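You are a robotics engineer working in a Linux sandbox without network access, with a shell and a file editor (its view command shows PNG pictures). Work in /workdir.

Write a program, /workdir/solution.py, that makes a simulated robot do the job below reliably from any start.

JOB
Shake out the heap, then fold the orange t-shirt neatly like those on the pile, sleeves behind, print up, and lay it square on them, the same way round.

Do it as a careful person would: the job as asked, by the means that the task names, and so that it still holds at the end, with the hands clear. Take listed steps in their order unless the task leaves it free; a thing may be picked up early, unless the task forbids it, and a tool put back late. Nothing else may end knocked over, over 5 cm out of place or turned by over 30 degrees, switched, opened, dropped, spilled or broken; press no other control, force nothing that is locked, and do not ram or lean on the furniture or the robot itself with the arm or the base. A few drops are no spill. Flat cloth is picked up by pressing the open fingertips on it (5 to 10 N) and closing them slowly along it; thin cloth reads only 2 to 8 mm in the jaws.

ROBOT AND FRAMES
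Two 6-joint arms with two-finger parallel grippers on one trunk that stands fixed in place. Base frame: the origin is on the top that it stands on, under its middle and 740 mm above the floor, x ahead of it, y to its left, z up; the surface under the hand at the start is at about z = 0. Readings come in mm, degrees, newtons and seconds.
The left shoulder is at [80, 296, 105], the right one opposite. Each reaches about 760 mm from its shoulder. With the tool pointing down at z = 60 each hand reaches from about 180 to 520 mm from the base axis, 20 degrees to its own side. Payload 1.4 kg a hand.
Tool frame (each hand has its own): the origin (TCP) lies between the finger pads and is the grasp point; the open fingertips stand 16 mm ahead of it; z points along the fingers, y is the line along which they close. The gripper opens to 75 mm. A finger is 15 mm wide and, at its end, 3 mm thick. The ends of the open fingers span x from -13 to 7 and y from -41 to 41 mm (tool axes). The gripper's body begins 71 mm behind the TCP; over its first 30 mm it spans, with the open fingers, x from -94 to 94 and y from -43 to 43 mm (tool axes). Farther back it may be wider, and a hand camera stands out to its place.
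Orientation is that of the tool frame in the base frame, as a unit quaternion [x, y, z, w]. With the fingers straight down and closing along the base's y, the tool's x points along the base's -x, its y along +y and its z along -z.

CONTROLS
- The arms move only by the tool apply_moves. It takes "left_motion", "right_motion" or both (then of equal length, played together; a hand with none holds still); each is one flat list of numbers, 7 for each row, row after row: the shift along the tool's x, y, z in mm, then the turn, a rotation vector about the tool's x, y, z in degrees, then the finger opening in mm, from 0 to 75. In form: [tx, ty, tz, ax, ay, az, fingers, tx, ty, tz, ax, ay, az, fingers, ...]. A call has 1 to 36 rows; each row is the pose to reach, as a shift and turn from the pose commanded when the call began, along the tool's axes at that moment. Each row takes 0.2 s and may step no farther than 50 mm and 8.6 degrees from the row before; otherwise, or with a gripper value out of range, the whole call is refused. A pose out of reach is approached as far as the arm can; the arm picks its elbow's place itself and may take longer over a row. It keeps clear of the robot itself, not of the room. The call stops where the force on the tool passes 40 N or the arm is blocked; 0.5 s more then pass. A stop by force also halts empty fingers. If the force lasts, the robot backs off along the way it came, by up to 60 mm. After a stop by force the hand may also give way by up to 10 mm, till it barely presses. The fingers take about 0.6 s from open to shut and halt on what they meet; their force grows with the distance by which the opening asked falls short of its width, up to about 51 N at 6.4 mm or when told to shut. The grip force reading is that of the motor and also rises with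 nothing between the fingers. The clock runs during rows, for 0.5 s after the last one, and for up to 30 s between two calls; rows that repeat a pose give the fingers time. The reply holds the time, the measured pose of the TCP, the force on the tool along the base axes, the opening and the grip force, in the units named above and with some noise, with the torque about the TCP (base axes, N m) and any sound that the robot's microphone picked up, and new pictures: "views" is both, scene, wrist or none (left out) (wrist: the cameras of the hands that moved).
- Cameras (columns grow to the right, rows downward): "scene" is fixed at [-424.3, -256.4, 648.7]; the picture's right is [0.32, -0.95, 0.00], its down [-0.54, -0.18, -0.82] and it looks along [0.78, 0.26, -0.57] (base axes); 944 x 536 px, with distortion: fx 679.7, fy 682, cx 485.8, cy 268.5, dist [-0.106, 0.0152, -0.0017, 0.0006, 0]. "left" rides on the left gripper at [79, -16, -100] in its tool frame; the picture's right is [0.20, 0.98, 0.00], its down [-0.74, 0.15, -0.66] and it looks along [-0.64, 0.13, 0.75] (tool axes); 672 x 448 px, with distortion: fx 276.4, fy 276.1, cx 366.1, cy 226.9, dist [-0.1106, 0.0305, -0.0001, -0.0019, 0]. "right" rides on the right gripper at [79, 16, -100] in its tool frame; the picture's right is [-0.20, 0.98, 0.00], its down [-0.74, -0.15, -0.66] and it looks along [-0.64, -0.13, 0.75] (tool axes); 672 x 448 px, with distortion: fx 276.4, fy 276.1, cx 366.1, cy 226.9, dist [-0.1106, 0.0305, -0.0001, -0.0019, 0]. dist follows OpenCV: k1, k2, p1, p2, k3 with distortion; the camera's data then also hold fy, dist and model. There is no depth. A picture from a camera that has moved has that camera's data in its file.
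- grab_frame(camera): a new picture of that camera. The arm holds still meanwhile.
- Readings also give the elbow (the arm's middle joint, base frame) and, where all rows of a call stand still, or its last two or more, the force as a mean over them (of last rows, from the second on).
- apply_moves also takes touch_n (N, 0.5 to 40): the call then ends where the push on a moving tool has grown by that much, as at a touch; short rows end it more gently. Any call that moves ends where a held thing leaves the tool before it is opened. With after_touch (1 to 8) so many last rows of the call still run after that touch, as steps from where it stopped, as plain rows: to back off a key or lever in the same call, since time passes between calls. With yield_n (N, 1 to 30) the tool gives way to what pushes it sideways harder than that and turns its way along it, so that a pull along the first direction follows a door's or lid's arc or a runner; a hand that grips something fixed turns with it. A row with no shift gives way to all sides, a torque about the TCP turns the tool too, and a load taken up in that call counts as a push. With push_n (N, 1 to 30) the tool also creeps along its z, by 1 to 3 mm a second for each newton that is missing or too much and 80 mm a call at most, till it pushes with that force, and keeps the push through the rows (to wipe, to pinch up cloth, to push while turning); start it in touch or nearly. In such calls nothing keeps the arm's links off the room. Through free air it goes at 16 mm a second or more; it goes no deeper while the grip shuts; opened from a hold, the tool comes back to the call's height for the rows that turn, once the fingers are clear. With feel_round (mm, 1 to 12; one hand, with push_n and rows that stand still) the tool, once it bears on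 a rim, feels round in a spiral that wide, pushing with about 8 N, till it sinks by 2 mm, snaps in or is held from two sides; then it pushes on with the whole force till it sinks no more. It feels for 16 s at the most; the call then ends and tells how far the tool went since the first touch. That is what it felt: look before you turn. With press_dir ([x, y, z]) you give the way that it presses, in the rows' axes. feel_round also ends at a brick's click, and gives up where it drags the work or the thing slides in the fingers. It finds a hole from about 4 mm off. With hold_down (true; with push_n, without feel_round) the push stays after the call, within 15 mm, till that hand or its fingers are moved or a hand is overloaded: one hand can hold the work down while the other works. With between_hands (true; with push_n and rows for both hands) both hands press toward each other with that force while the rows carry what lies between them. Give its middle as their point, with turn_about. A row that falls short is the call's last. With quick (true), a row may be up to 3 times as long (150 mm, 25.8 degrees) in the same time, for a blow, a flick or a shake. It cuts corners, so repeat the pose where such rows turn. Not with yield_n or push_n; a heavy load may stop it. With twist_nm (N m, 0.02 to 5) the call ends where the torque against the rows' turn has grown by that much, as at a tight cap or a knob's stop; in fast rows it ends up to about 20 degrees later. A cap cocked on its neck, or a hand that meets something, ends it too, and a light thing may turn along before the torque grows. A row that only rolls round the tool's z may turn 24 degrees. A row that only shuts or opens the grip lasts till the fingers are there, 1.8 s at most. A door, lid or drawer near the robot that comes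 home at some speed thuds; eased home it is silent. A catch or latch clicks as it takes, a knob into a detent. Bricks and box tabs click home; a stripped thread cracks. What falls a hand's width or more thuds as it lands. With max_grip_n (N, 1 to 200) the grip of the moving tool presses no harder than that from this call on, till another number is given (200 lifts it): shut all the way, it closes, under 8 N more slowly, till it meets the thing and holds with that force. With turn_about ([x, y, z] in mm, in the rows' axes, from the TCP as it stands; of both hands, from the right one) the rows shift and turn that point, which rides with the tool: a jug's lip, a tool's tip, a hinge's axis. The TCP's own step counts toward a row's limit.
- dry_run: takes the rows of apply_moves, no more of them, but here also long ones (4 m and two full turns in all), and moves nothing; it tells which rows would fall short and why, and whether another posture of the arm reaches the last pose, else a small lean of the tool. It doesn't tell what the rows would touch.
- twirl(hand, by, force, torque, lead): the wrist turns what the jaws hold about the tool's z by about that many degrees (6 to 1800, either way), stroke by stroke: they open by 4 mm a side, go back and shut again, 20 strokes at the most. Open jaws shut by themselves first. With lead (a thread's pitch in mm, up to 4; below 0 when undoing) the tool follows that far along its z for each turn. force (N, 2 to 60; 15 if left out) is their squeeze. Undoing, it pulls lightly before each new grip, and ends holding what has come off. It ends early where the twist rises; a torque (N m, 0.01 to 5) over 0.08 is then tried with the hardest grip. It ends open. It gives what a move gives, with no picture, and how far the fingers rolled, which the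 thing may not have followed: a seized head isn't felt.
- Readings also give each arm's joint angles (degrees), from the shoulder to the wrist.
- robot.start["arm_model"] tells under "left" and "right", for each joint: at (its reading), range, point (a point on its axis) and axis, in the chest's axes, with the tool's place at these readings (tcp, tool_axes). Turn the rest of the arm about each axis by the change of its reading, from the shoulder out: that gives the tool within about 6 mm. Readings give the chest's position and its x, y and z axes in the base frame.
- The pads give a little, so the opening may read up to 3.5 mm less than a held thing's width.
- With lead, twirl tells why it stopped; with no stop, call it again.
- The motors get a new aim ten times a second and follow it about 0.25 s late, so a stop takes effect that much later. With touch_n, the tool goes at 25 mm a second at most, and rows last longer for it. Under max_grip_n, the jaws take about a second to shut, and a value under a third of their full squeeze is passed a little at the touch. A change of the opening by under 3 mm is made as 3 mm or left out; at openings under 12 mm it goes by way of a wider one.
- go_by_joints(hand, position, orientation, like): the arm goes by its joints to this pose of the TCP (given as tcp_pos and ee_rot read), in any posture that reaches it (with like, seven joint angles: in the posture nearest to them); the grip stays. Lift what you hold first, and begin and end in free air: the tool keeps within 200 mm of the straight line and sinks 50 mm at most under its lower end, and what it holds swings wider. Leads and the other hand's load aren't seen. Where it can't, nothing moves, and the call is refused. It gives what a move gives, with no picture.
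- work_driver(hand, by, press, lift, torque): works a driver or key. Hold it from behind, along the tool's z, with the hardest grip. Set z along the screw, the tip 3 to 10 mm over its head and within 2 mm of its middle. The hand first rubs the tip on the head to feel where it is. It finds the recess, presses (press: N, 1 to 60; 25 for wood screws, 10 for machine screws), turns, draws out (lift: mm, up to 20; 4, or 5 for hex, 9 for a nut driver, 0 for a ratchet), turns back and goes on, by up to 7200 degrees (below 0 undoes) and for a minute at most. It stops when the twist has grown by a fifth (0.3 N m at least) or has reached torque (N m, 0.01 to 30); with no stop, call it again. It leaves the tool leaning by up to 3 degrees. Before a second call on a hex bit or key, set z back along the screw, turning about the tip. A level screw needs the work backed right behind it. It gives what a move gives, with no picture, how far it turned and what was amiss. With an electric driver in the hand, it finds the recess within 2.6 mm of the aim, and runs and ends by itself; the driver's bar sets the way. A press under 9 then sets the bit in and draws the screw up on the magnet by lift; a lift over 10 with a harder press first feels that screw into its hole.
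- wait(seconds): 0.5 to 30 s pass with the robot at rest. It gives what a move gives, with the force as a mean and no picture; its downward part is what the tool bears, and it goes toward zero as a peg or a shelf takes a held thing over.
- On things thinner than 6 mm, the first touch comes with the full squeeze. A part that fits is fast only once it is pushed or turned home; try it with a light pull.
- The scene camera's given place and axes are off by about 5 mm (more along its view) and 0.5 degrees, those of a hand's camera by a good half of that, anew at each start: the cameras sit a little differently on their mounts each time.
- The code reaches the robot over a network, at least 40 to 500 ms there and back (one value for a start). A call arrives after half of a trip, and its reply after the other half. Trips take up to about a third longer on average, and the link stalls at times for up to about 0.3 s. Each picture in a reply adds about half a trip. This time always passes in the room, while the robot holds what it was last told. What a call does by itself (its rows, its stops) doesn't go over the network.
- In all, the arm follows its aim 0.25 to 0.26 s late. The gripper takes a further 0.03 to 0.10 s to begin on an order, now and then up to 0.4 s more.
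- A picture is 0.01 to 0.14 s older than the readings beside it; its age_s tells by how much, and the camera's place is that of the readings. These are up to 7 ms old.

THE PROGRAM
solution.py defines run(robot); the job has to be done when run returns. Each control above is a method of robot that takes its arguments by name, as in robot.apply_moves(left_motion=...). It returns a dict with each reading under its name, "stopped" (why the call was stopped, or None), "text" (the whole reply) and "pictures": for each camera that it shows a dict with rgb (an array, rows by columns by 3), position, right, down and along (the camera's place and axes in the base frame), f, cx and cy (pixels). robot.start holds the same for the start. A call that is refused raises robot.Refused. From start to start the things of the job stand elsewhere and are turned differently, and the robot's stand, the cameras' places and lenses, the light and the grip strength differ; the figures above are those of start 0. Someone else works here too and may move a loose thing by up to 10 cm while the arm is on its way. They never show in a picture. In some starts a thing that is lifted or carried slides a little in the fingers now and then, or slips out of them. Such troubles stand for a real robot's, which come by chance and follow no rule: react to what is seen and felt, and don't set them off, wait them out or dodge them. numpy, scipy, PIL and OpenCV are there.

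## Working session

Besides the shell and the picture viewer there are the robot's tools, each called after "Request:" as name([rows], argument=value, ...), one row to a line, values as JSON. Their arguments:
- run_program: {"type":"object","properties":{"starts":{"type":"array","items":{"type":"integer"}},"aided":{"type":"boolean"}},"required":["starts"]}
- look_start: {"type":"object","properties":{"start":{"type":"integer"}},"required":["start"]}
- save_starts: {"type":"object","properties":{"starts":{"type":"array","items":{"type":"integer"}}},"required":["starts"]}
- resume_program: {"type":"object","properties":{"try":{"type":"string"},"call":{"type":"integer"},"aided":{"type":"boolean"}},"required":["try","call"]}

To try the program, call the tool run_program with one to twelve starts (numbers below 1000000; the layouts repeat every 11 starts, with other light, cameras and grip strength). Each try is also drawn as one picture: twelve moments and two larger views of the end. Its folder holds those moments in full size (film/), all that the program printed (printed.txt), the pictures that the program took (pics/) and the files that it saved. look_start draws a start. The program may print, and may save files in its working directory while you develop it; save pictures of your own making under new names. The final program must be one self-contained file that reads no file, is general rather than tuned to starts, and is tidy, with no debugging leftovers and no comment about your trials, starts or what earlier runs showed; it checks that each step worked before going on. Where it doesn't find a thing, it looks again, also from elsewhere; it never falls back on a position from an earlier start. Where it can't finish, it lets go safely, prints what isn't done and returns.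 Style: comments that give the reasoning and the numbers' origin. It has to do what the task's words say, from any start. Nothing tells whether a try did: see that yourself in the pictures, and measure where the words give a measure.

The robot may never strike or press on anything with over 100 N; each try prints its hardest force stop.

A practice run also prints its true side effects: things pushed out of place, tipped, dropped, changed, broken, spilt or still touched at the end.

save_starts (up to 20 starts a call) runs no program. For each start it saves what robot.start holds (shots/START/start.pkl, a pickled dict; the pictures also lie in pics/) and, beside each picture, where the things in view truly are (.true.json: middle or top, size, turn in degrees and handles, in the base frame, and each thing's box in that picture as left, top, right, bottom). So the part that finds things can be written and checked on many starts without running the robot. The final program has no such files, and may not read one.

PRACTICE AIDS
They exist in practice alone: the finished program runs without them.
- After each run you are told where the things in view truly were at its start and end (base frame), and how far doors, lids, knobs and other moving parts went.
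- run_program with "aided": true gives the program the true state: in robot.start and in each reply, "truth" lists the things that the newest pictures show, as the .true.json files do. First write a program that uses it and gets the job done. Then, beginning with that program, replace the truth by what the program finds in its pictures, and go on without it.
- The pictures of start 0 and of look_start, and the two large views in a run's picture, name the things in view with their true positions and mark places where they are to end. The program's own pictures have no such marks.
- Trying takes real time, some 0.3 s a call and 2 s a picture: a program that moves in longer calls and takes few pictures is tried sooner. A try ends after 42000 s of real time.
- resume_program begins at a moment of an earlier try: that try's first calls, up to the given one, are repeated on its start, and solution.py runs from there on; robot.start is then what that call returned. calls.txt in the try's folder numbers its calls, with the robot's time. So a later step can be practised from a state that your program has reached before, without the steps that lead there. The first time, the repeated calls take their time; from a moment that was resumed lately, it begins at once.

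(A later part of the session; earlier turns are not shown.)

```bash
cd /workdir; cat src/e_spread.py src/f_pile.py
```

```text
# ---------------------------------------------------------------- shaking out

# The shirt, measured lying flat (mm): its body's width, and from the collar's tips to the print's middle.
BODY, PRINT_DOWN = 280.0, 126.0
PATIENCE = 1800.0           # seconds after which the shirt is not taken up again: some eighty handlings


class Flat:
    """What is seen of the hem, and of the yoke at the other end if the shirt lies open."""

    def __init__(self, sight):
        self.sight = sight
        self.hem, self.down, self.width, self.hem_misfit = sight.hem(widths=(240, 305))
        self.open = self.face_up = False
        if self.hem_misfit > 4.6 or sight.area < 72000:
            return
        # Either shoulder may be tucked under. A flat yoke fits to 2 or 3 mm, a crumpled one to 4 or more.
        self.top, self.up, misfit = min((sight.yoke(-self.down, YOKE[side * YOKE[:, 1] <= 70]) for side in (1, -1)),
                                        key=lambda fit: fit[2])
        emblem, area = sight.emblem()
        # The whole print covers 4000 mm2; a pleat may hide much of it.
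        self.face_up = area > 500 and np.linalg.norm(self.top - PRINT_DOWN * self.up - emblem) < 45
        self.open = misfit < 3.7 and (self.top - self.hem) @ self.up > 270 and (self.face_up or area <= 500)
        log('  flat: yoke %.1f print %.0f up %s length %.0f' % (misfit, area, self.face_up, (self.top - self.hem) @ self.up))  #D

    def at_shoulder(self, across):
        """A place to pinch on the shoulder, so far to the left of the collar's middle."""
        start = self.top - 100 * self.up + across * left_of(self.up)
        return self.sight.border(start, self.up) - 20 * self.up

    def at_hem(self, across):
        """A place to pinch on the hem, so far to the same side.

        It is measured from the nearer side edge; but an edge along the wall was held, and may be folded."""
        left = -left_of(self.down)
        side = -np.sign(left[0]) if abs(left[0]) > 0.7 else np.sign(across)
        aside = np.clip(side * (self.width - BODY) / 2 + across, 12 - self.width / 2, self.width / 2 - 12)
        return self.sight.border(self.hem - 45 * self.down + aside * left, self.down) - 18 * self.down


class Spreader(Hands):
    """Gets from a heap to a shirt that lies flat and print up."""

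    bite = 17.0         # how far from the outline a corner is pinched

    def best_grasps(self, grasps, turning=0.0):
        """The grasps, with either hand turned a little where it can't otherwise get there."""
        found = []
        for turns in sorted(itertools.product((0, 35, -35), repeat=len(grasps)), key=np.count_nonzero):
            tried = {h: (spot, closing + t) for (h, (spot, closing)), t in zip(grasps.items(), turns)}
            found.append((self.pinch_postures(tried, turning)[1] + 50 * np.count_nonzero(turns), tried))
            if found[-1][0] < 150:
                break
        return min(found, key=lambda f: f[0])

    def within_reach(self, spot):
        """The nearest place that is clear of the mast and of the wall."""
        return np.array([np.clip(spot[0], 100, self.room.far - 42), spot[1]])

    def corner_grasp(self, sight, corner):
        way = sight.inward(corner)
        return self.within_reach(corner + self.bite * way), heading(way) + 90

    def pair(self, grasps):
        return dict(zip(HANDS, sorted(grasps, key=lambda g: -g[0][1])))

    def floor(self, spot):
        """The height of what lies under the cloth here; None where that changes too near for a pinch."""
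        return 0.0

    def take(self, sight, point):
        """Pinches the shirt at the outline's point nearest to this one that a hand can get at. Returns that hand."""
        for corner in [point] + sorted(sight.outline[::12], key=lambda p: np.linalg.norm(p - point)):
            spot, closing = self.corner_grasp(sight, corner)
            if self.floor(spot) is None or sight.grid.read(sight.depth, spot[None]) < 4:
                continue
            for h in sorted(HANDS, key=lambda h: -SIDE[h] * spot[1]):
                cost, grasp = self.best_grasps({h: (spot, closing)})
                if cost < 200:
                    show(sight, 'take', [spot], spy=self.robot)  #D
                    self.pinch(grasp, hover=90, floor=self.floor(spot))
                    return h
        raise Trouble("no hand can get at the shirt")

    def spread_by(self, sight, corners):
        """Draws the shirt taut between two corners and lays it down with the rest trailing toward the wall."""
        grasps = self.best_grasps(self.pair([self.corner_grasp(sight, c) for c in corners]))[1]
        show(sight, 'spread', [g[0] for g in grasps.values()], spy=self.robot)  #D
        self.pinch(grasps)
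        line = Line(self)
        line.hang(290, 370, 445)
        log('span', line.span)  #D
        x, far = np.interp(line.span, [260, 440], [135, 185]), self.room.far - 50       # a long line has to clear the arms' feet
        line.lay([(far, 370), (far, 300), (x + 10, 90), (x, 14)])

    def lay_lengthwise(self, sight, grasps):
        """Hangs the shirt by one end and lays it away from the robot.

        It is longer than the table is deep, so a pleat below the print takes up the rest."""
        grasps = self.best_grasps(self.pair(grasps))[1]
        show(sight, 'hem', [g[0] for g in grasps.values()], spy=self.robot)  #D
        self.pinch(grasps, opening=36)
        line, length = Line(self), 365.0
        line.hang(280, length + 35, BODY + 5)
        log('span', line.span)  #D
        self.shake(HANDS, 1)
        near, far = 122.0, self.room.far - 62
        back = (length - 5 - (far - near)) / 2          # the pleat is three layers thick
        turn_at = near + 0.6 * length
        line.lay([(near, length), (near + 60, length - 60), (turn_at, 0.4 * length),
                  (turn_at - back, 0.4 * length - back), (far, 10)])

    def lay_crosswise(self, flat, at_shoulder, at_hem):
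        """Hangs the shirt by a line along it, so far from its middle, and lays it down turned over.

        It is laid away from the robot with its collar to the leading hand's side, and what lay beyond the line ends on top."""
        side = SIDE[self.lead]
        closing, turning = heading(flat.up) + 90, wrap(90 * side - heading(flat.up))
        grasps = {self.lead: (self.within_reach(flat.at_shoulder(side * at_shoulder)), closing),
                  OTHER[self.lead]: (self.within_reach(flat.at_hem(side * at_hem)), closing)}
        cost, grasps = self.best_grasps(grasps, turning)
        show(flat.sight, 'side%d' % at_shoulder, [g[0] for g in grasps.values()], [flat.top + YOKE @ [flat.up, left_of(flat.up)]], spy=self.robot); log('cost', cost)  #D
        self.pinch(grasps, opening=34 if at_shoulder < 110 else 28, turning=turning)
        line, depth = Line(self), BODY / 2 + at_shoulder
        line.hang(260, depth + 110, 362)
        log('span', line.span)  #D
        self.shake(HANDS, 1, 60)
        # The lower sleeve hangs 80 mm below the body. It touches first, and has to trail from then on.
        # The shift along the table shares the stretch to the shirt's two ends fairly between the arms.
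        line.lay([(95, depth + 86), (180, depth - 20), (self.room.far - 61, 10)], 28 * side)

    def trailing_corners(self, sight, spread):
        """Two corners to go on with, and whether they look like the ends of a hem.

        They are those on the wall's side. Where only one trails after a spread, or a sleeve does,
        the other is that end of the spread line which is farther from it."""
        x, y = sight.outline.T
        ends = [sight.corner(side * y - 1000 * (x > x.min() + 110)) for side in (1, -1)]
        start = max(x.max() - 130, max(ends[0][0], ends[1][0]) + 35 if spread else 0)
        if x.max() < start + 25:
            return None, False
        corners = [sight.corner(sight.outline @ unit([1.2, side]) - 1000 * (x < start)) for side in (1, -1)]
        gap = np.linalg.norm(corners[0] - corners[1])
        # A trailing sleeve leaves a notch at the armpit; the hem's end has none.
        trailing = sight.outline[x > start].astype(np.float32)
        notch = max(cv2.pointPolygonTest(cv2.convexHull(trailing), tuple(map(float, p)), True) for p in trailing)
        log('  notch %.0f gap %.0f' % (notch, gap), 100 * sight.fill(corners))  #D
        if 235 < gap < 310 and notch < 17 and abs(corners[0][0] - corners[1][0]) < 95:
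            return corners, True
        if np.ptp(x) > 255 and gap > 150:
            return corners, False
        tip = max(corners, key=lambda corner: corner[0])
        return [tip, max(ends, key=lambda end: np.linalg.norm(end - tip))], False

    def shake_out(self):
        """Hanging from any point, a shirt's lowest point is a corner; held by two corners it shows others.

        That leads from corner to corner to the hem, by which the whole shirt can be laid flat."""
        done, tail = [], None           # the steps since the shirt last hung from one hand, and the side it trailed to
        while self.reply["time"] < PATIENCE:
            sight = self.find_shirt()
            flat, ends, last = Flat(sight), sight.ends(), done[-1] if done else None
            length = np.linalg.norm(ends[0] - ends[1])
            corners, hem_like = self.trailing_corners(sight, last == "spread") if last in ("spread", "lengthwise", "crosswise") else (None, False)
            log('  after', last, 'hem %.1f W %.0f area %.0f ends %.0f' % (flat.hem_misfit, flat.width, sight.area, length), hem_like)  #D
            if flat.open and flat.face_up:
                return flat
            fresh = done[-2:] != ["lengthwise"] * 2 and done.count("lengthwise") < 4
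            if time.time() - T0 > LIMIT: raise SystemError('wall limit')  #D
            try:
                if flat.open and done.count("crosswise") < 3:
                    self.lay_crosswise(flat, 128, 128)
                    done.append("crosswise")
                elif flat.hem_misfit < (3.6 if last in (None, "trail") else 4.6) and sight.area > 50000 and fresh:
                    self.lay_lengthwise(sight, [(self.within_reach(flat.at_hem(a)), heading(flat.down)) for a in (118, -118)])
                    done.append("lengthwise")
                elif hem_like and fresh:
                    self.lay_lengthwise(sight, [self.corner_grasp(sight, c) for c in corners])
                    done.append("lengthwise")
                elif corners and done.count("spread") < 5 or last == "trail" and length > (385 if len(done) == 1 else 340):
                    self.spread_by(sight, corners or ends)
                    done.append("spread")
                else:
                    merit = SIDE[tail] * sight.outline[:, 1] if last == "trail" else np.linalg.norm(sight.outline - sight.centre, axis=1)
                    h = self.take(sight, sight.corner(merit))
                    self.trail(h)
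                    done, tail = done + ["trail"] if last == "trail" else ["trail"], OTHER[h]
                self.bite = Spreader.bite
            except Missed:
                log('MISSED')  #D
                self.bite += 9
                if self.bite > 40:
                    done, self.bite = [], Spreader.bite
            except Trouble:
                log('TROUBLE', traceback.format_exc().splitlines()[-1])  #D
                tail = self.put_down()
                done = ["trail"] if tail else []
        raise Trouble("the shirt could not be laid flat")

    def put_down(self):
        """Lays down whatever the hands still hold. Returns the side to which it trails from one hand, if it does."""
        self.anchor()
        holding = [h for h in HANDS if self.arms[h].grip == 0 and self.holds(h)]
        idle = [h for h in HANDS if h not in holding]
        if idle:
            self.move({**{h: self.raised(h, max(self.arms[h].tip()[2], 80)) for h in idle}, "grip": 30.0})
        if len(holding) == 1:
            self.move({idle[0]: PARKED, "grip": OPEN})
            try:
                self.trail(holding[0])
                return idle[0]
            except Trouble:
                self.anchor()
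        if holding:
            self.move({h: self.natural(h, (240, SIDE[h] * 130), 70) for h in holding})
            self.release(holding)
        return None


# ---------------------------------------------------------------- the pile

PILE_TOP = 41.0             # two folded shirts, from the parallax of their top

# The pushes to choose from: the course from the pile's heading, the length, and the turn on the way.
# Two fingertips 80 mm apart can steer the pile round a radius of 130 mm; 230 mm leaves a reserve.
PUSHES = np.array([(side, length, share * min(np.degrees(length / 230), 34))
                   for side in range(0, 360, 90) for length in range(25, 400, 15) for share in np.linspace(-1, 1, 7)])

# Points round the robot's foot plates, its shoulders' columns and its mast.
FEET = np.array([[x, side * y] for side in (1, -1) for x, y in (
    (20, 400), (60, 400), (100, 400), (100, 350), (116, 300), (100, 250), (100, 200), (60, 200), (20, 200), (40, 40), (55, 0))], float)


def along_arcs(pose, push, share=1.0):
    """Where these shares of these pushes take a pose (x, y, heading)."""
    side, length, bend = push[..., 0], share * push[..., 1], share * push[..., 2]
    chord, course = length * np.sinc(bend / 360.0), np.radians(pose[..., 2] + side + bend / 2)
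    return np.stack([pose[..., 0] + chord * np.cos(course), pose[..., 1] + chord * np.sin(course), pose[..., 2] + bend], -1)


class Pusher(Spreader):
    """Finds the pile, and slides it over the table with the open fingertips against its lowest shirt."""

    pile = None         # its pose when it was last seen
    half = None         # half its length and width
    load = None         # once the orange shirt hides the pile: its pose less the pile's

    def floor(self, spot):
        if self.half is None:
            return 0.0
        up = direction(self.pile[2])
        outside = (np.abs([up, left_of(up)] @ (spot - self.pile[:2])) - self.half).max()
        return 0.0 if outside > 45 else PILE_TOP if outside < -25 else None

    def find_pile(self, guess):
        """Looks for the pile near the guessed pose, and then elsewhere."""
        up = direction(guess[2]) if len(guess) > 2 else None
        # A folded shirt is rounded, and its outline from above lies about two thirds up.
        colour, z = (blueness, PILE_TOP - 9) if self.load is None else (redness, PILE_TOP + 24)
        for sight in self.search(guess[:2], z, colour):
            box = Box(sight, up)
            show_box(self, sight, box, 'pile', z)  #D
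            if box.fill > 0.8 and 140 < box.size.min() and box.size.max() < 240:
                pose = np.r_[box.centre, wrap(heading(box.up))]
                if self.load is None:
                    # The collar's low tips hardly count in the outline, which puts its middle 7 mm back.
                    self.pile, self.half = pose + xyz(7 * box.up, 0), box.size / 2 + [6, 3]
                else:
                    self.pile = pose - self.load
                return
        raise Trouble("the pile is not to be seen")

    def cramped(self, poses, sides, keep_off):
        """By how much the pile, or the hand behind it, lacks room or reach along each row of poses."""
        room, xy = self.room, poses[..., :2]
        up, course = (np.moveaxis(direction(poses[..., 2] + turned), 0, -1) for turned in (0, sides[:, None]))
        tips = xy - (self.half[sides.astype(int) // 90 % 2, None, None] + 7) * course
        # Upright, the hand's body stands 100 mm back from its fingertips, and 56 mm to each side.
        body, body_size = tips - 100 * course, 56 * np.abs(left_of(course))
        size = self.half[0] * np.abs(up) + self.half[1] * np.abs(left_of(up))
        high, low = np.maximum(xy + size, body + body_size), np.minimum(xy - size, body - body_size)
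        misses = [high[..., 0] + 12 - room.far, high[..., 1] + 15 - room.left, room.right + 15 - low[..., 1], -45 - tips[..., 0]]
        for point in np.vstack([FEET, keep_off]):
            misses.append(np.minimum(self.half[0] - np.abs(((point - xy) * up).sum(-1)),
                                     self.half[1] - np.abs(((point - xy) * left_of(up)).sum(-1))) + 6)
        radii = np.array([np.linalg.norm(tips - self.arms[h].base, axis=-1) for h in HANDS])
        return np.maximum(np.max(misses, 0).max(1), np.maximum(165 - radii, radii - 550).max(2).min(0))

    def push_postures(self, pose, push):
        """The worst cost, the hand and the postures for one push, from 22 mm short of the pile on."""
        poses = np.vstack([along_arcs(pose, np.array([push[0], -22, 0])),
                           along_arcs(pose, push, np.linspace(0, 1, 2 + int(push[1] / 60)))])
        courses, found = poses[:, 2] + push[0], []
        tips = poses[:, :2] - (self.half[int(push[0]) // 90 % 2] + 7) * direction(courses).T
        # The fingers lean toward the pile by 15 degrees, so that only their tips touch it; their backs slope by 20 more.
        for h, (face, lean) in itertools.product(HANDS, ((180, -15), (0, 35))):
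            outward = heading(tips[0] - self.arms[h].base)
            roll = wrap(courses[0] + face - outward)
            if abs(roll) > 135 or np.linalg.norm(tips - self.arms[h].base, axis=1).max() > 560:
                continue
            q = {OTHER[h]: PARKED, h: np.array([-SIDE[h] * outward, 5, 115, 50, 90, np.clip(SIDE[h] * roll, -110, 110)])}
            path, worst = [], 0.0
            for tip, course in zip(tips, courses):
                axes, upright = tool(course + face, lean), tool(course + face, lean - 15 * np.sign(lean))

                def task(tcp, now):
                    # The tips lie level and square to the course; the lean may go, but only down to upright.
                    across = now[:, :, 1] @ np.array([xyz(direction(course), 0), [0, 0, 1]]).T
                    return np.hstack([reach(xyz(tip, 10), axes, (0, 0.15, 0))(tcp, now), 200 * across,
                                      np.maximum(turn_between(upright, now)[:, 1:2] * np.sign(lean), 0)])

                q, cost = self.solve({h: task}, q)
                path, worst = path + [q], max(worst, cost)
            found.append((worst, h, path))
        return min(found, key=lambda f: f[0], default=(np.inf, None, None))

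    def plan_push(self, goal, slack, keep_off):
        """The first push of the best route of up to three, or None if none is worth it; `slack` weighs x, y and heading."""
        def miss(poses):
            return (((poses - goal) / slack) ** 2).sum(-1)

        effort = 1.6 + PUSHES[:, 1] / 500 + (PUSHES[:, 2] / 35) ** 2
        poses, spent, routes, found = self.pile[None], np.zeros(1), np.zeros((1, 0), int), []
        for depth in range(3):
            ends, costs = along_arcs(poses[:, None], PUSHES), spent[:, None] + effort
            # All first and second pushes are followed up, but only the promising last ones.
            order = np.argsort(costs + miss(ends) * (depth == 2), axis=None)[:40000 if depth == 2 else None]
            before, push = np.unravel_index(order, costs.shape)
            # The pile may start in a tight place; then it only must not get tighter.
            tight = [self.cramped(along_arcs(poses[before, None], PUSHES[push, None], shares), PUSHES[push, 0], keep_off)
                     for shares in (np.linspace(0, 1, 7), np.zeros(1))]
            free = tight[0] <= np.clip(tight[1], 0, 8 * (depth == 0)) + 1
            poses, spent, routes = ends[before, push][free], costs[before, push][free], np.c_[routes[before], push][free]
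            found += [((spent + miss(poses))[i], routes[i]) for i in np.argsort(spent + miss(poses))[:3000]]
            distinct = np.unique(np.round(poses / [14, 14, 5]), axis=0, return_index=True)[1]
            poses, spent, routes = poses[distinct], spent[distinct], routes[distinct]
        tried = {}

        def within_reach(pose, push):
            key = tuple(np.round(np.r_[pose, push] / [25, 25, 8, 1, 40, 10]))            # near pushes fare alike
            if key not in tried and len(tried) < 150:
                tried[key] = self.push_postures(pose, push)[0] < 300
            return tried.get(key, False)

        for cost, route in sorted(found, key=lambda f: f[0]):
            starts = itertools.accumulate(PUSHES[route], along_arcs, initial=self.pile)
            if cost < miss(self.pile) and all(itertools.starmap(within_reach, zip(starts, PUSHES[route]))):
                log('  push plan', *PUSHES[route], '%.1f' % cost, len(tried))  #D
                return PUSHES[route[0]]
        return None

    def push(self, push):
        _, h, path = self.push_postures(self.pile, push)
        arm, course = self.arms[h], direction(self.pile[2] + push[0])

        def beside(q, way, back, z):
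            return {h: (xyz(arm.tip(q)[:2] - back * way, z), arm.orientation(q)), "pace": 0.6}

        self.travel(self.postures({h: beside(path[0][h], course, 12, 130)[h]}, path[0]), OPEN)
        # The tips feel for the table and then keep 4 mm over it: the lowest shirt is 20 mm thick, with rounded sides.
        if not self.move(beside(path[0][h], course, 6, 14), {**beside(path[0][h], course, 6, -4), "rows": 2}):
            level = arm.tip(self.joints(h))[2]
            log('level', level)  #D
            self.move(*[{**beside(q[h], course, 0, level + 4), "pace": 0.35} for q in path])
        shots(self, 'push')  #D
        self.anchor()
        self.go(*[beside(arm.q, direction(heading(course) + push[2]), 24, z) for z in (max(arm.tip()[2], 16), 130)])

    def slide(self, goal, slack, keep_off=np.zeros((0, 2))):
        """Slides the pile to the goal, and looks after each push where it has got to."""
        for _ in range(9):
            goal = np.array([*goal[:2], self.pile[2] + wrap(goal[2] - self.pile[2])])
            push = self.plan_push(goal, slack, keep_off) if np.linalg.norm((self.pile - goal) / slack) > 1.5 else None
            if push is None:
                break
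            log('  expect', along_arcs(self.pile, push))  #D
            self.push(push)
            self.find_pile(along_arcs(self.pile, push))
        log('SLID', self.pile, 'goal', goal)  #D
        if np.abs((self.pile - goal) / slack).max() > 2.3:
            raise Trouble("the pile could not be slid to its place")
```

```bash
cd /workdir; cat src/g_fold.py src/h_job.py; cat dev/harness.py; cat dev/e20.py; cat dev/mk.sh
```

```text
# ---------------------------------------------------------------- folding

class Strip:
    """The shirt lying crosswise, back up and collar to the given side, with its far side folded in."""

    def __init__(self, sight, side):
        self.sight, along = sight, side * sight.outline[:, 1]
        edge = np.array([sight.border(np.array([sight.centre[0], side * t]), direction(0))
                         for t in np.linspace(along.min() + 30, along.max() - 70, 12)])
        slope, offset = np.polyfit(edge[:, 1], edge[:, 0], 1)
        self.up = side * unit([slope, 1.0])
        self.inward = side * left_of(self.up)
        self.top, _, misfit = sight.yoke(self.up, YOKE[np.abs(YOKE[:, 1]) <= 63])
        self.half = (self.top - [offset, 0]) @ self.inward
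        self.origin = self.top - self.half * self.inward
        self.length = (self.top - sight.border(self.top - 200 * self.up, -self.up)) @ self.up
        self.widths = np.array([self.width(down) for down in (60, 100, 140, 200, 280, self.length - 30)])
        log('strip half %.0f length %.0f misfit %.1f head %.0f out %.0f print %.0f' % (self.half, self.length, misfit, heading(self.up), -self.across(sight.outline).min(), sight.emblem()[1]), np.round(self.widths), self.origin)  #D
        show(sight, 'strip', [self.top], [[self.at(0, 0), self.at(self.length, 0), self.at(self.length, self.widths[-1]), self.at(0, self.widths[0])]], z=sight.z)  #D
        # The limits are those that still give a packet within the stated 25 mm and 15 mm.
        if misfit > 5.5 or not 66 < self.half < 104 or not 350 < self.length < 410 or sight.emblem()[1] > 700:
            raise Trouble("the shirt does not lie smooth on its front")
        if abs(slope) > 0.25 or self.across(sight.outline).min() < -18:
            raise Trouble("the shirt's far side is not folded in straight")

    def at(self, down, across):
        """The place so far down from the collar's tips, and so far in from the far edge."""
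        return self.origin - down * self.up + across * self.inward

    def across(self, point):
        return (point - self.origin) @ self.inward

    def width(self, down):
        return self.across(self.sight.border(self.at(down, 40), self.inward))


class Packet(Box):
    """The folded shirt, if it is as large as it should be, square, and has its print in the middle below the collar."""

    def __init__(self, sight, up, like):
        super().__init__(sight, up)
        self.sight, (emblem, area) = sight, sight.emblem()
        frame = np.array([self.up, left_of(self.up)])
        outline = (sight.outline - self.centre) @ frame.T
        show_box(None, sight, self, 'packet', sight.z); log('  print', area, None if emblem is None else frame @ (emblem - self.centre), 'extent', outline.min(0), outline.max(0), 'like', like)  #D
        if self.fill < 0.87 or np.abs(self.size - like).max() > 24 or (np.abs(outline) - self.size / 2).max() > 16:
            raise Trouble("the folded shirt is not square, or not as large as those on the pile")
        # The print lies higher than the outline, which makes it seem up to 10 mm out of its place.
        if area < 2600 or np.abs(frame @ (emblem - self.centre) - [outline[:, 0].max() - PRINT_DOWN, 0]).max() > 25:
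            raise Trouble("the folded shirt does not show its collar and print in the middle")


class Folder(Pusher):
    """Folds the flat shirt and lays it on the pile."""

    def fold_near_side(self, strip):
        """Takes the near sleeve's tip and the hem's corner over a line that mirrors the far edge."""
        sight, up, inward = strip.sight, strip.up, strip.inward
        # The cloth is springy and spreads by some 10 mm when it is doubled again, most at the hem.
        width = np.clip(2 * strip.half, *(2 * self.half[1] + np.array([-12, 2])))
        lines = {self.lead: width, OTHER[self.lead]: width - 10}
        if strip.widths[-1] < width + 25:
            raise Trouble("the hem's near corner is tucked under")
        tip = sight.outline[(strip.across(sight.outline) - 1000 * ((sight.outline - strip.top) @ up < -220)).argmax()]
        side = sight.border(strip.at(strip.length - 40, width), inward)
        corner, way = sight.border(side - 13 * inward, -up) + 13 * up, sight.inward(tip)
        cost, grasps = self.best_grasps({OTHER[self.lead]: (corner, heading(inward)),
                                         self.lead: (self.within_reach(tip + 15 * way), heading(way))})
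        log('cost', cost, 'sleeve tip', strip.across(tip), 'width', width)  #D
        show(sight, 'fold1', [g[0] for g in grasps.values()] + [strip.top], [[strip.at(0, 0), strip.at(strip.length, 0), strip.at(strip.length, width - 10), strip.at(0, width)]], spy=self.robot)  #D
        self.pinch(grasps, opening=30)
        start = {h: self.arms[h].tip()[:2] for h in HANDS}
        # The fold's loop and the height at which the hands let go take up 24 mm.
        travel = {h: 2 * (strip.across(start[h]) - lines[h]) - 24 for h in HANDS}
        axes = {h: tool(self.yaw(h)) for h in HANDS}
        log('travel', travel)  #D

        def pose(h, share):
            gone, left = share * travel[h], (1 - share) * travel[h]
            z = min(0.4 * travel[h] + 18, 24 + 0.95 * gone, 18 + left)
            return xyz(start[h] - gone * inward, z), turn(35 * share * np.cross([0, 0, 1], xyz(-inward, 0))) @ axes[h]

        self.go(*[{h: pose(h, share) for h in HANDS} for share in (0.05, 0.2, 0.35, 0.5, 0.65, 0.8, 0.92, 1)], pace=0.55)
        self.release(HANDS, 28, -8 * inward, 60)

    def fold_in_half(self, strip):
        """Takes both shoulders over to the hem, which brings the print to the top."""
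        if np.abs(strip.widths - 2 * self.half[1]).max() > 30:
            raise Trouble("the shirt's sides are not folded in evenly")
        # The hands hold 44 mm below the collar's tips: any lower, and the collar flops back.
        up, down, inset, opening, loft = strip.up, 44.0, 15.0, 38.0, 85.0
        far, near = self.lead, OTHER[self.lead]
        anchors = {far: strip.at(down, inset), near: strip.at(down, np.median(strip.widths[:3]) - inset)}
        middle, span = (strip.widths[-1] + strip.widths[3]) / 4, np.linalg.norm(anchors[far] - anchors[near])
        # The collar ends just past the hem. The cloth in the jaws and the loops at both ends of the way take 52 mm.
        ends = {h: strip.at(strip.length + 52 - down, middle + out * span / 2) for h, out in ((far, -1), (near, 1))}
        found = []
        for slants in ((15, 35), (15, 15), (30, 30), (20, 45), (45, 45), (45, 20)):       # turned apart till both hands have room
            outs = {h: direction(heading(up) - SIDE[h] * slant) for h, slant in zip((near, far), slants)}
            path = [{h: (xyz(anchors[h] + gap / 2 * outs[h], 0), tilted(outs[h], 6), (1.5, 0.2, 0.4)) for h in HANDS}
                    for gap in (opening, 0)]
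            for share, z, pitch, firm in ((0.04, 30, 0, 0.4), (0.25, loft, 0, 0.3), (0.5, loft, 0, 0.3),
                                          (0.78, loft, -10, 0.3), (1, 24, -15, 0.5)):
                nod = turn(pitch * np.cross([0, 0, 1], xyz(up, 0)))
                path.append({h: (xyz(anchors[h] + share * (ends[h] - anchors[h]), z), nod @ tilted(outs[h], 0), (firm, 0.2, 0.4))
                             for h in HANDS})
            found.append((*self.plan(path), outs))
            log('  half', slants, '%.0f' % found[-1][0])  #D
            if found[-1][0] < 200:
                break
        cost, postures, outs = min(found, key=lambda f: f[0])
        show(strip.sight, 'half', list(anchors.values()) + [anchors[h] + opening * outs[h] for h in HANDS] + list(ends.values()), spy=self.robot)  #D
        if cost > 1500:
            raise Trouble("the hands can't get at the shoulders")
        q = postures[0]
        self.approach(HANDS, q, 60, opening)
        self.go({**{h: self.raised(h, 18, q[h]) for h in HANDS}, "pace": 0.6}, {**{h: self.raised(h, -2, q[h]) for h in HANDS}, "rows": 2})
        level = {h: self.arms[h].tip(self.joints(h))[2] for h in HANDS}
        log('level', level)  #D
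        # The inner finger stays in its place, and the outer one sweeps all layers of the shoulder against it.
        self.shut(HANDS, lambda share, more: {h: (xyz(anchors[h] + (1 - share) * opening / 2 * outs[h], level[h] - 7 - 2 * share - more),
                                                  self.arms[h].orientation(q[h])) for h in HANDS}, opening)
        if not all(self.holds(h) for h in HANDS):
            self.release(HANDS)
            raise Missed("a hand did not get its shoulder")
        self.follow(HANDS, postures[2:], 0.55)
        shots(self, 'down', ('scene',))  #D
        # The opening fingers brush on for 30 mm, which lays the collar flat.
        poses = {h: (self.arms[h].tip(), self.arms[h].orientation()) for h in HANDS}
        self.go(*[{**{h: (tip + xyz(-ahead * up, rise), axes) for h, (tip, axes) in poses.items()}, "grip": 24.0, "rows": 3}
                  for ahead, rise in ((0, 5), (30, 10), (35, 70))])

    def swing_round(self, packet, goal):
        """Tows the packet by the middle of its fold to the goal; it swings round behind the hand like a trailer."""
        h, up = self.lead, packet.up
        edge = packet.sight.border(packet.centre, -up)
        hitch, course, path = edge + 16 * up, heading(up), []
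        # A square that is dragged by its edge pivots about a point 140 mm behind the grip.
        for step in np.tile((goal - hitch) / 6, (6, 1)):
            axle = hitch + 140 * direction(course)
            hitch = hitch + step
            course += wrap(heading(axle - hitch) - course)
            path.append({h: (xyz(hitch, 14), tilted(-direction(course), SCOOP_TILT), (0.4, 0.4, 0.6))})
        log('course', course)  #D
        self.follow([h], self.scoop({h: (edge, up)}, path, 16, 58), 0.45)
        self.withdraw([h])

    def carry(self, packet, floor=0.0):
        """Lifts the packet by both sides just below the shoulders, and lays it on the pile with its fold first."""
        up, down, bite = packet.up, 62.0, 20.0
        ahead, hang, pile_up = packet.size[0] / 2 - down, packet.size[0] - down, direction(self.pile[2])
        edges = {h: (packet.sight.border(packet.centre + ahead * up, SIDE[h] * left_of(up)), -SIDE[h] * left_of(up)) for h in HANDS}
        span = np.linalg.norm(edges["left"][0] - edges["right"][0]) - 2 * bite
        start, end = (edges["left"][0] + edges["right"][0]) / 2, self.pile[:2] + ahead * pile_up
        turning = wrap(self.pile[2] - heading(up))

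        def pose(centre, z, turned, raised):
            way = direction(heading(up) + turned * turning)
            nod = turn(raised * 40 * np.cross(xyz(way, 0), [0, 0, 1]))          # the jaws turn with the hanging cloth
            return {h: (xyz(centre + SIDE[h] * span / 2 * left_of(way), z), nod @ tilted(SIDE[h] * left_of(way), SCOOP_TILT), (0.3, 0.3, 0.3))
                    for h in HANDS}

        # Up and down, the hands follow the curve on which the cloth peels off without being dragged.
        high, lifted, over = PILE_TOP + hang + 30, start - 0.75 * hang * up, end - (hang + 5) * pile_up
        path = [pose(start - 0.08 * hang * up, floor + 0.3 * hang, 0, 0.3), pose(start - 0.35 * hang * up, floor + 0.7 * hang, 0, 0.7),
                pose(lifted, high, 0, 1), pose((lifted + over) / 2, high, 0.5, 1), pose(over, high, 1, 1),
                pose(over + 10 * pile_up, high - 35, 1, 1), pose(end - 0.38 * hang * pile_up, PILE_TOP + 0.65 * hang, 1, 0.6),
                pose(end - 0.1 * hang * pile_up, PILE_TOP + 0.3 * hang, 1, 0.25), pose(end, PILE_TOP + 8, 1, 0)]
        postures = self.scoop(edges, path, bite, 62, floor)
        self.follow(HANDS, postures[:5] + postures[4:5] * 2, 0.5)           # with a pause for the swing
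        shots(self, 'over')  #D
        self.check_hold(HANDS)
        self.follow(HANDS, postures[5:], 0.4)
        self.withdraw(HANDS)


# ---------------------------------------------------------------- the job

# The shirt is handled between the arms. Both hands can lay it on the pile only there, too, so the pile is
# slid in for that and back afterwards. Places are (x, y toward the leading hand's side).
STACKING, WAITING, READY, ASIDE, BEYOND = np.array([[278.0, 200], [295, 400], [170, -70], [250, -130], [230, 625]])


class Worker(Folder):
    """Takes the steps in their order, and starts afresh from the heap where one of them went wrong."""

    home = None         # the pose in which the pile is to be left

    def place(self, spot):
        return spot * [1, SIDE[self.lead]]

    def insist(self, step):
        """Looks and tries again where the fingers took nothing."""
        for self.bite in Spreader.bite + np.array([0, 9, 18]):
            try:
                return step()
            except Missed:
                log('MISSED')  #D
                continue
        raise Trouble("the fingers keep missing the cloth")

    def check_pile(self):
        """Looks at the pile afresh. If someone has moved it meanwhile, it is to end moved as much."""
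        before = self.pile
        self.find_pile(before)
        if np.linalg.norm((self.pile - before)[:2]) > 35:
            self.home = self.home + self.pile - before
            log('PILE MOVED', self.pile - before)  #D

    def set_aside(self, spot):
        """Puts the shirt down in a heap at this place."""
        sight = self.find_shirt()
        h = self.take(sight, sight.corner(-np.linalg.norm(sight.outline - spot, axis=1)))
        self.hoist(h, spot)
        self.go(*[{h: self.natural(h, spot, z), "pace": 0.7} for z in (300, 60)])
        self.release([h])

    def make_room(self):
        """Slides the pile out from between the arms, if it is there, after taking the shirt off it and out of its way."""
        side = SIDE[self.lead]
        if abs(self.pile[1]) > WAITING[1] - 50:
            return
        in_the_way = side * (self.find_shirt().centre[1] - self.pile[1]) > 150
        self.insist(lambda: self.set_aside(self.place(BEYOND if in_the_way else ASIDE)))
        self.load = None
        self.find_pile(self.pile)
        self.slide([*self.place(WAITING), self.home[2]], np.array([20, 12, 20]))

    def packet(self, up, on_pile=False):
        sight = self.inspect(self.pile[:2], PILE_TOP + 26, redness) if on_pile else self.survey(20)
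        return Packet(sight, up, 2 * self.half + [0, 6])          # the pile's rounded sides make it look 6 mm narrower

    def fold(self):
        """Folds the shirt, and leaves it turned so that both hands can take it by its sides. Returns the packet."""
        side = SIDE[self.lead]
        # Each pinch gathers some cloth, and the fold comes 7 mm inside the place where the fingers took it.
        self.insist(lambda: self.lay_crosswise(self.shake_out(), self.half[1] + 6, self.half[1] - 2))
        self.insist(lambda: self.fold_near_side(Strip(self.survey(8), side)))
        self.insist(lambda: self.fold_in_half(Strip(self.survey(10), side)))
        self.insist(lambda: self.swing_round(self.packet(direction(-90 * side)), self.place(READY)))
        return self.packet(direction(-45 * side))

    def stack(self, packet):
        """Fetches the pile and lays the packet on it, and again if its edges are not within 20 mm of the pile's."""
        self.check_pile()
        self.slide([*self.place(STACKING), 0], np.array([12, 22, 9]), packet.corners())
        self.insist(lambda: self.carry(self.packet(packet.up)))
        up = direction(self.pile[2])
        for again in (True, True, False):
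            packet = self.packet(up, on_pile=True)
            extent = np.percentile((packet.sight.outline - self.pile[:2]) @ np.array([up, left_of(up)]).T, [1, 99], axis=0)
            load = np.r_[packet.centre - self.pile[:2], wrap(heading(packet.up) - self.pile[2])]
            log('STACK load', load, 'edges', np.abs(extent) - self.half - [0, 3])  #D
            if np.abs(np.abs(extent) - self.half - [0, 3]).max() < 20 and abs(load[2]) < 10:
                self.load = load
                return
            if again:
                self.insist(lambda: self.carry(packet, PILE_TOP))
        raise Trouble("the folded shirt does not lie square on the pile")

    def slide_home(self):
        self.slide(self.home, np.array([14, 14, 8]))

    def look_round(self):
        pictures = self.settle_in()
        try:
            guess = Sight(pictures, self.room, PILE_TOP, Grid((-60, 470), (-800, 800), 4.0), blueness).centre
        except Trouble:
            guess = self.place(WAITING)
        self.find_pile(guess)
        self.home = self.pile

    def work(self):
        self.look_round()
        while True:
            try:
                self.make_room()
                self.stack(self.fold())
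                self.slide_home()
                self.packet(direction(self.pile[2]), on_pile=True)
                return
            except Trouble:
                log('REDO', traceback.format_exc().splitlines()[-1])  #D
                if self.reply["time"] > PATIENCE:
                    raise
                self.put_down()

    def leave(self):
        """After a failure: puts the shirt down and, if it can, the pile back."""
        self.put_down()
        if self.home is not None:
            self.slide_home()


def run(robot):
    worker = Worker(robot)
    for step in (worker.work, worker.leave):
        try:
            step()
            break
        except (Trouble, robot.Refused) as trouble:
            print("Not done:", trouble)
    worker.anchor()
    worker.move({**dict.fromkeys(HANDS, PARKED), "grip": OPEN})


# ================================================================ development harness
import os, pickle, time, traceback, re
START = int(re.search(r'start(\d+)', os.getcwd()).group(1)) if re.search(r'start(\d+)', os.getcwd()) else -1
T0 = time.time()
np.set_printoptions(suppress=True, linewidth=170, precision=1)
def log(*a):
    with open('log.txt', 'a') as f: print(*a, file=f)
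class Spy:
    def __init__(s, robot): s.r, s.start, s.Refused, s.n, s.truth = robot, robot.start, robot.Refused, 0, None; s.things = ''
    def __getattr__(s, name):
        def call(**kw):
            if time.time() - T0 > HARD: raise SystemError('hard limit')
            r = getattr(s.r, name)(**kw); s.n += 1
            if name != 'grab_frame':
                rows = max([len(kw.get(h + '_motion', ())) // 7 for h in HANDS])
                log('#%d %s %d rows t=%.1f wall=%.0f %s' % (s.n, name[:5], rows, r.get('time', -1), time.time() - T0, r.get('stopped') or ''),
                    *['| %s %s F%s o%.1f g%.0f' % (h[0], np.round(r[h + '_tcp_pos']), np.round(r[h + '_ft_force']), r[h + '_opening'], r[h + '_grip_force']) for h in HANDS if h + '_motion' in kw],
                    *[k for k in r if ' hand ' in k or 'sound' in k or 'heard' in k])
            if r.get('truth') and name == 'grab_frame': s.things = [(t['name'].split()[1], t['centre'][:2], t.get('yaw', -90) + 90) for t in r['truth'] if 'shirt' in t['name']]
            for t in (r.get("truth") or [] if name == "grab_frame" else []):
                if 'orange' in t['name']:
                    s.truth = t
                    log('#%d   truth' % s.n, {k: t[k] for k in t if k in ('own_corners', 'neck', 'lies_open', 'top_z', 'size', 'yaw')})
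            return r
        return call
def mosaic(sight, z=3):
    pts = sight.grid.at(z); acc = 0; ws = 1e-6
    for p in sight.pictures:
        w = (p.sample(p.free, pts) > 0) * (p.place[2] / np.linalg.norm(pts - p.place, axis=-1)) ** 12
        acc = acc + w[..., None] * p.sample(p.rgb, pts); ws = ws + w
    return np.ascontiguousarray((acc / ws[..., None]).astype(np.uint8)[..., ::-1])
COUNT = [0]
def show(sight, tag, marks=(), lines=(), spy=None, grid=None, z=3):
    COUNT[0] += 1; spy = spy or SPY
    big = Sight.__new__(Sight); big.grid = grid or Grid((0, 470), (-330, 330), 1.0); big.pictures = sight.pictures
    im = mosaic(big, z); px = lambda p: tuple(int(round(v)) for v in big.grid.to_cell(np.asarray(p)[:2])[::-1])
    for p in sight.outline[::4]: cv2.circle(im, px(p), 0, (0, 255, 0))
    for m in marks: cv2.circle(im, px(m), 5, (255, 0, 0), 2)
    for l in lines: cv2.polylines(im, [np.array([px(p) for p in l])], True, (255, 255, 0), 1)
    if spy and spy.truth and 'own_corners' in spy.truth:
        for n, c in zip(('h', 'h', 's', 's', 'n'), spy.truth['own_corners'] + [spy.truth['neck']]):
            cv2.putText(im, n, np.add(px(c), (-4, 4)), 0, .5, (255, 255, 255), 1)
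    cv2.imwrite('v%02d_%s.jpg' % (COUNT[0], tag), im)
    with open('v%02d.pkl' % COUNT[0], 'wb') as f:
        pickle.dump([dict(p.__dict__, rgb=cv2.imencode('.png', p.rgb)[1], free=cv2.imencode('.png', p.free)[1]) for p in sight.pictures], f)
    log('  view', COUNT[0], tag, 'call', spy.n if spy else '', 'area %.0f unseen %d' % (sight.area, len(sight.unseen)))
def save_state(w, pics):
    with open('state.pkl', 'wb') as f:
        pickle.dump((w.room.__dict__, {h: {k: v for k, v in w.arms[h].__dict__.items() if k != 'room'} for h in HANDS}, w.wood, w.eyes, w.lead), f)
    with open('calib.pkl', 'wb') as f: pickle.dump([dict(p.__dict__, rgb=cv2.imencode('.png', p.rgb)[1], free=cv2.imencode('.png', p.free)[1]) for p in pics], f)
def resume(spy, path):
    w = Worker.__new__(Worker); w.robot, w.reply, w.room = spy, spy.start, Room()
    room, arms, *more = pickle.load(open(path, 'rb')); w.room.__dict__.update(room); w.arms = {}
    w.wood = more[0] if more else {(p['hand'] or 'scene'): p['wood'] for p in pickle.load(open('/workdir/runs/017_start%d/calib.pkl' % START, 'rb'))}
    w.eyes, w.lead = more[1:] if len(more) > 1 else (HANDS, 'right')
    for h in HANDS:
        a = w.arms[h] = Arm.__new__(Arm); a.__dict__.update(arms[h]); a.room = w.room
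    w.adrift = set(HANDS); w.anchor()
    for h in HANDS:
        w.arms[h].grip = OPEN if w.reply[h + '_opening'] > 15 else 0.0
    return w
real_run = run
def run(robot):
    global SPY
    SPY = Spy(robot)
    try: experiment(SPY); log('FINISHED')
    except Exception:
        log(traceback.format_exc()); print(traceback.format_exc().splitlines()[-1][-120:])
LIMIT = HARD = 1e9
SPY = None
def shots(w, tag, cams=('scene',)):
    for c in cams: cv2.imwrite('h%02d_%s_%s.jpg' % (COUNT[0], tag, c[0]), w.grab(c)['rgb'][..., ::-1])
def show_box(w, s, box, tag, z):
    x, y = box.centre
    log(tag, box.centre, '%.0f' % heading(box.up), box.size, '%.2f' % box.fill, SPY.things if SPY else '')
    show(s, tag, [box.centre + 80 * box.up], [box.corners()], spy=SPY, grid=Grid((x - 200, x + 200), (y - 280, y + 280), 1.0), z=z)
LIMIT, HARD = 5200, 8000
def experiment(spy): real_run(spy)
#!/bin/bash
# mk.sh experiment-file | final
cd /workdir
if [ "$1" = final ]; then cat src/[a-z]_*.py | grep -v '#D$' > solution.py
else ( echo 'import os; os.environ["OPENBLAS_NUM_THREADS"]="1"; os.environ["OMP_NUM_THREADS"]="1"'; cat src/[a-z]_*.py dev/harness.py $@ ) > solution.py; fi
python3 -m py_compile solution.py && wc -l solution.py
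```

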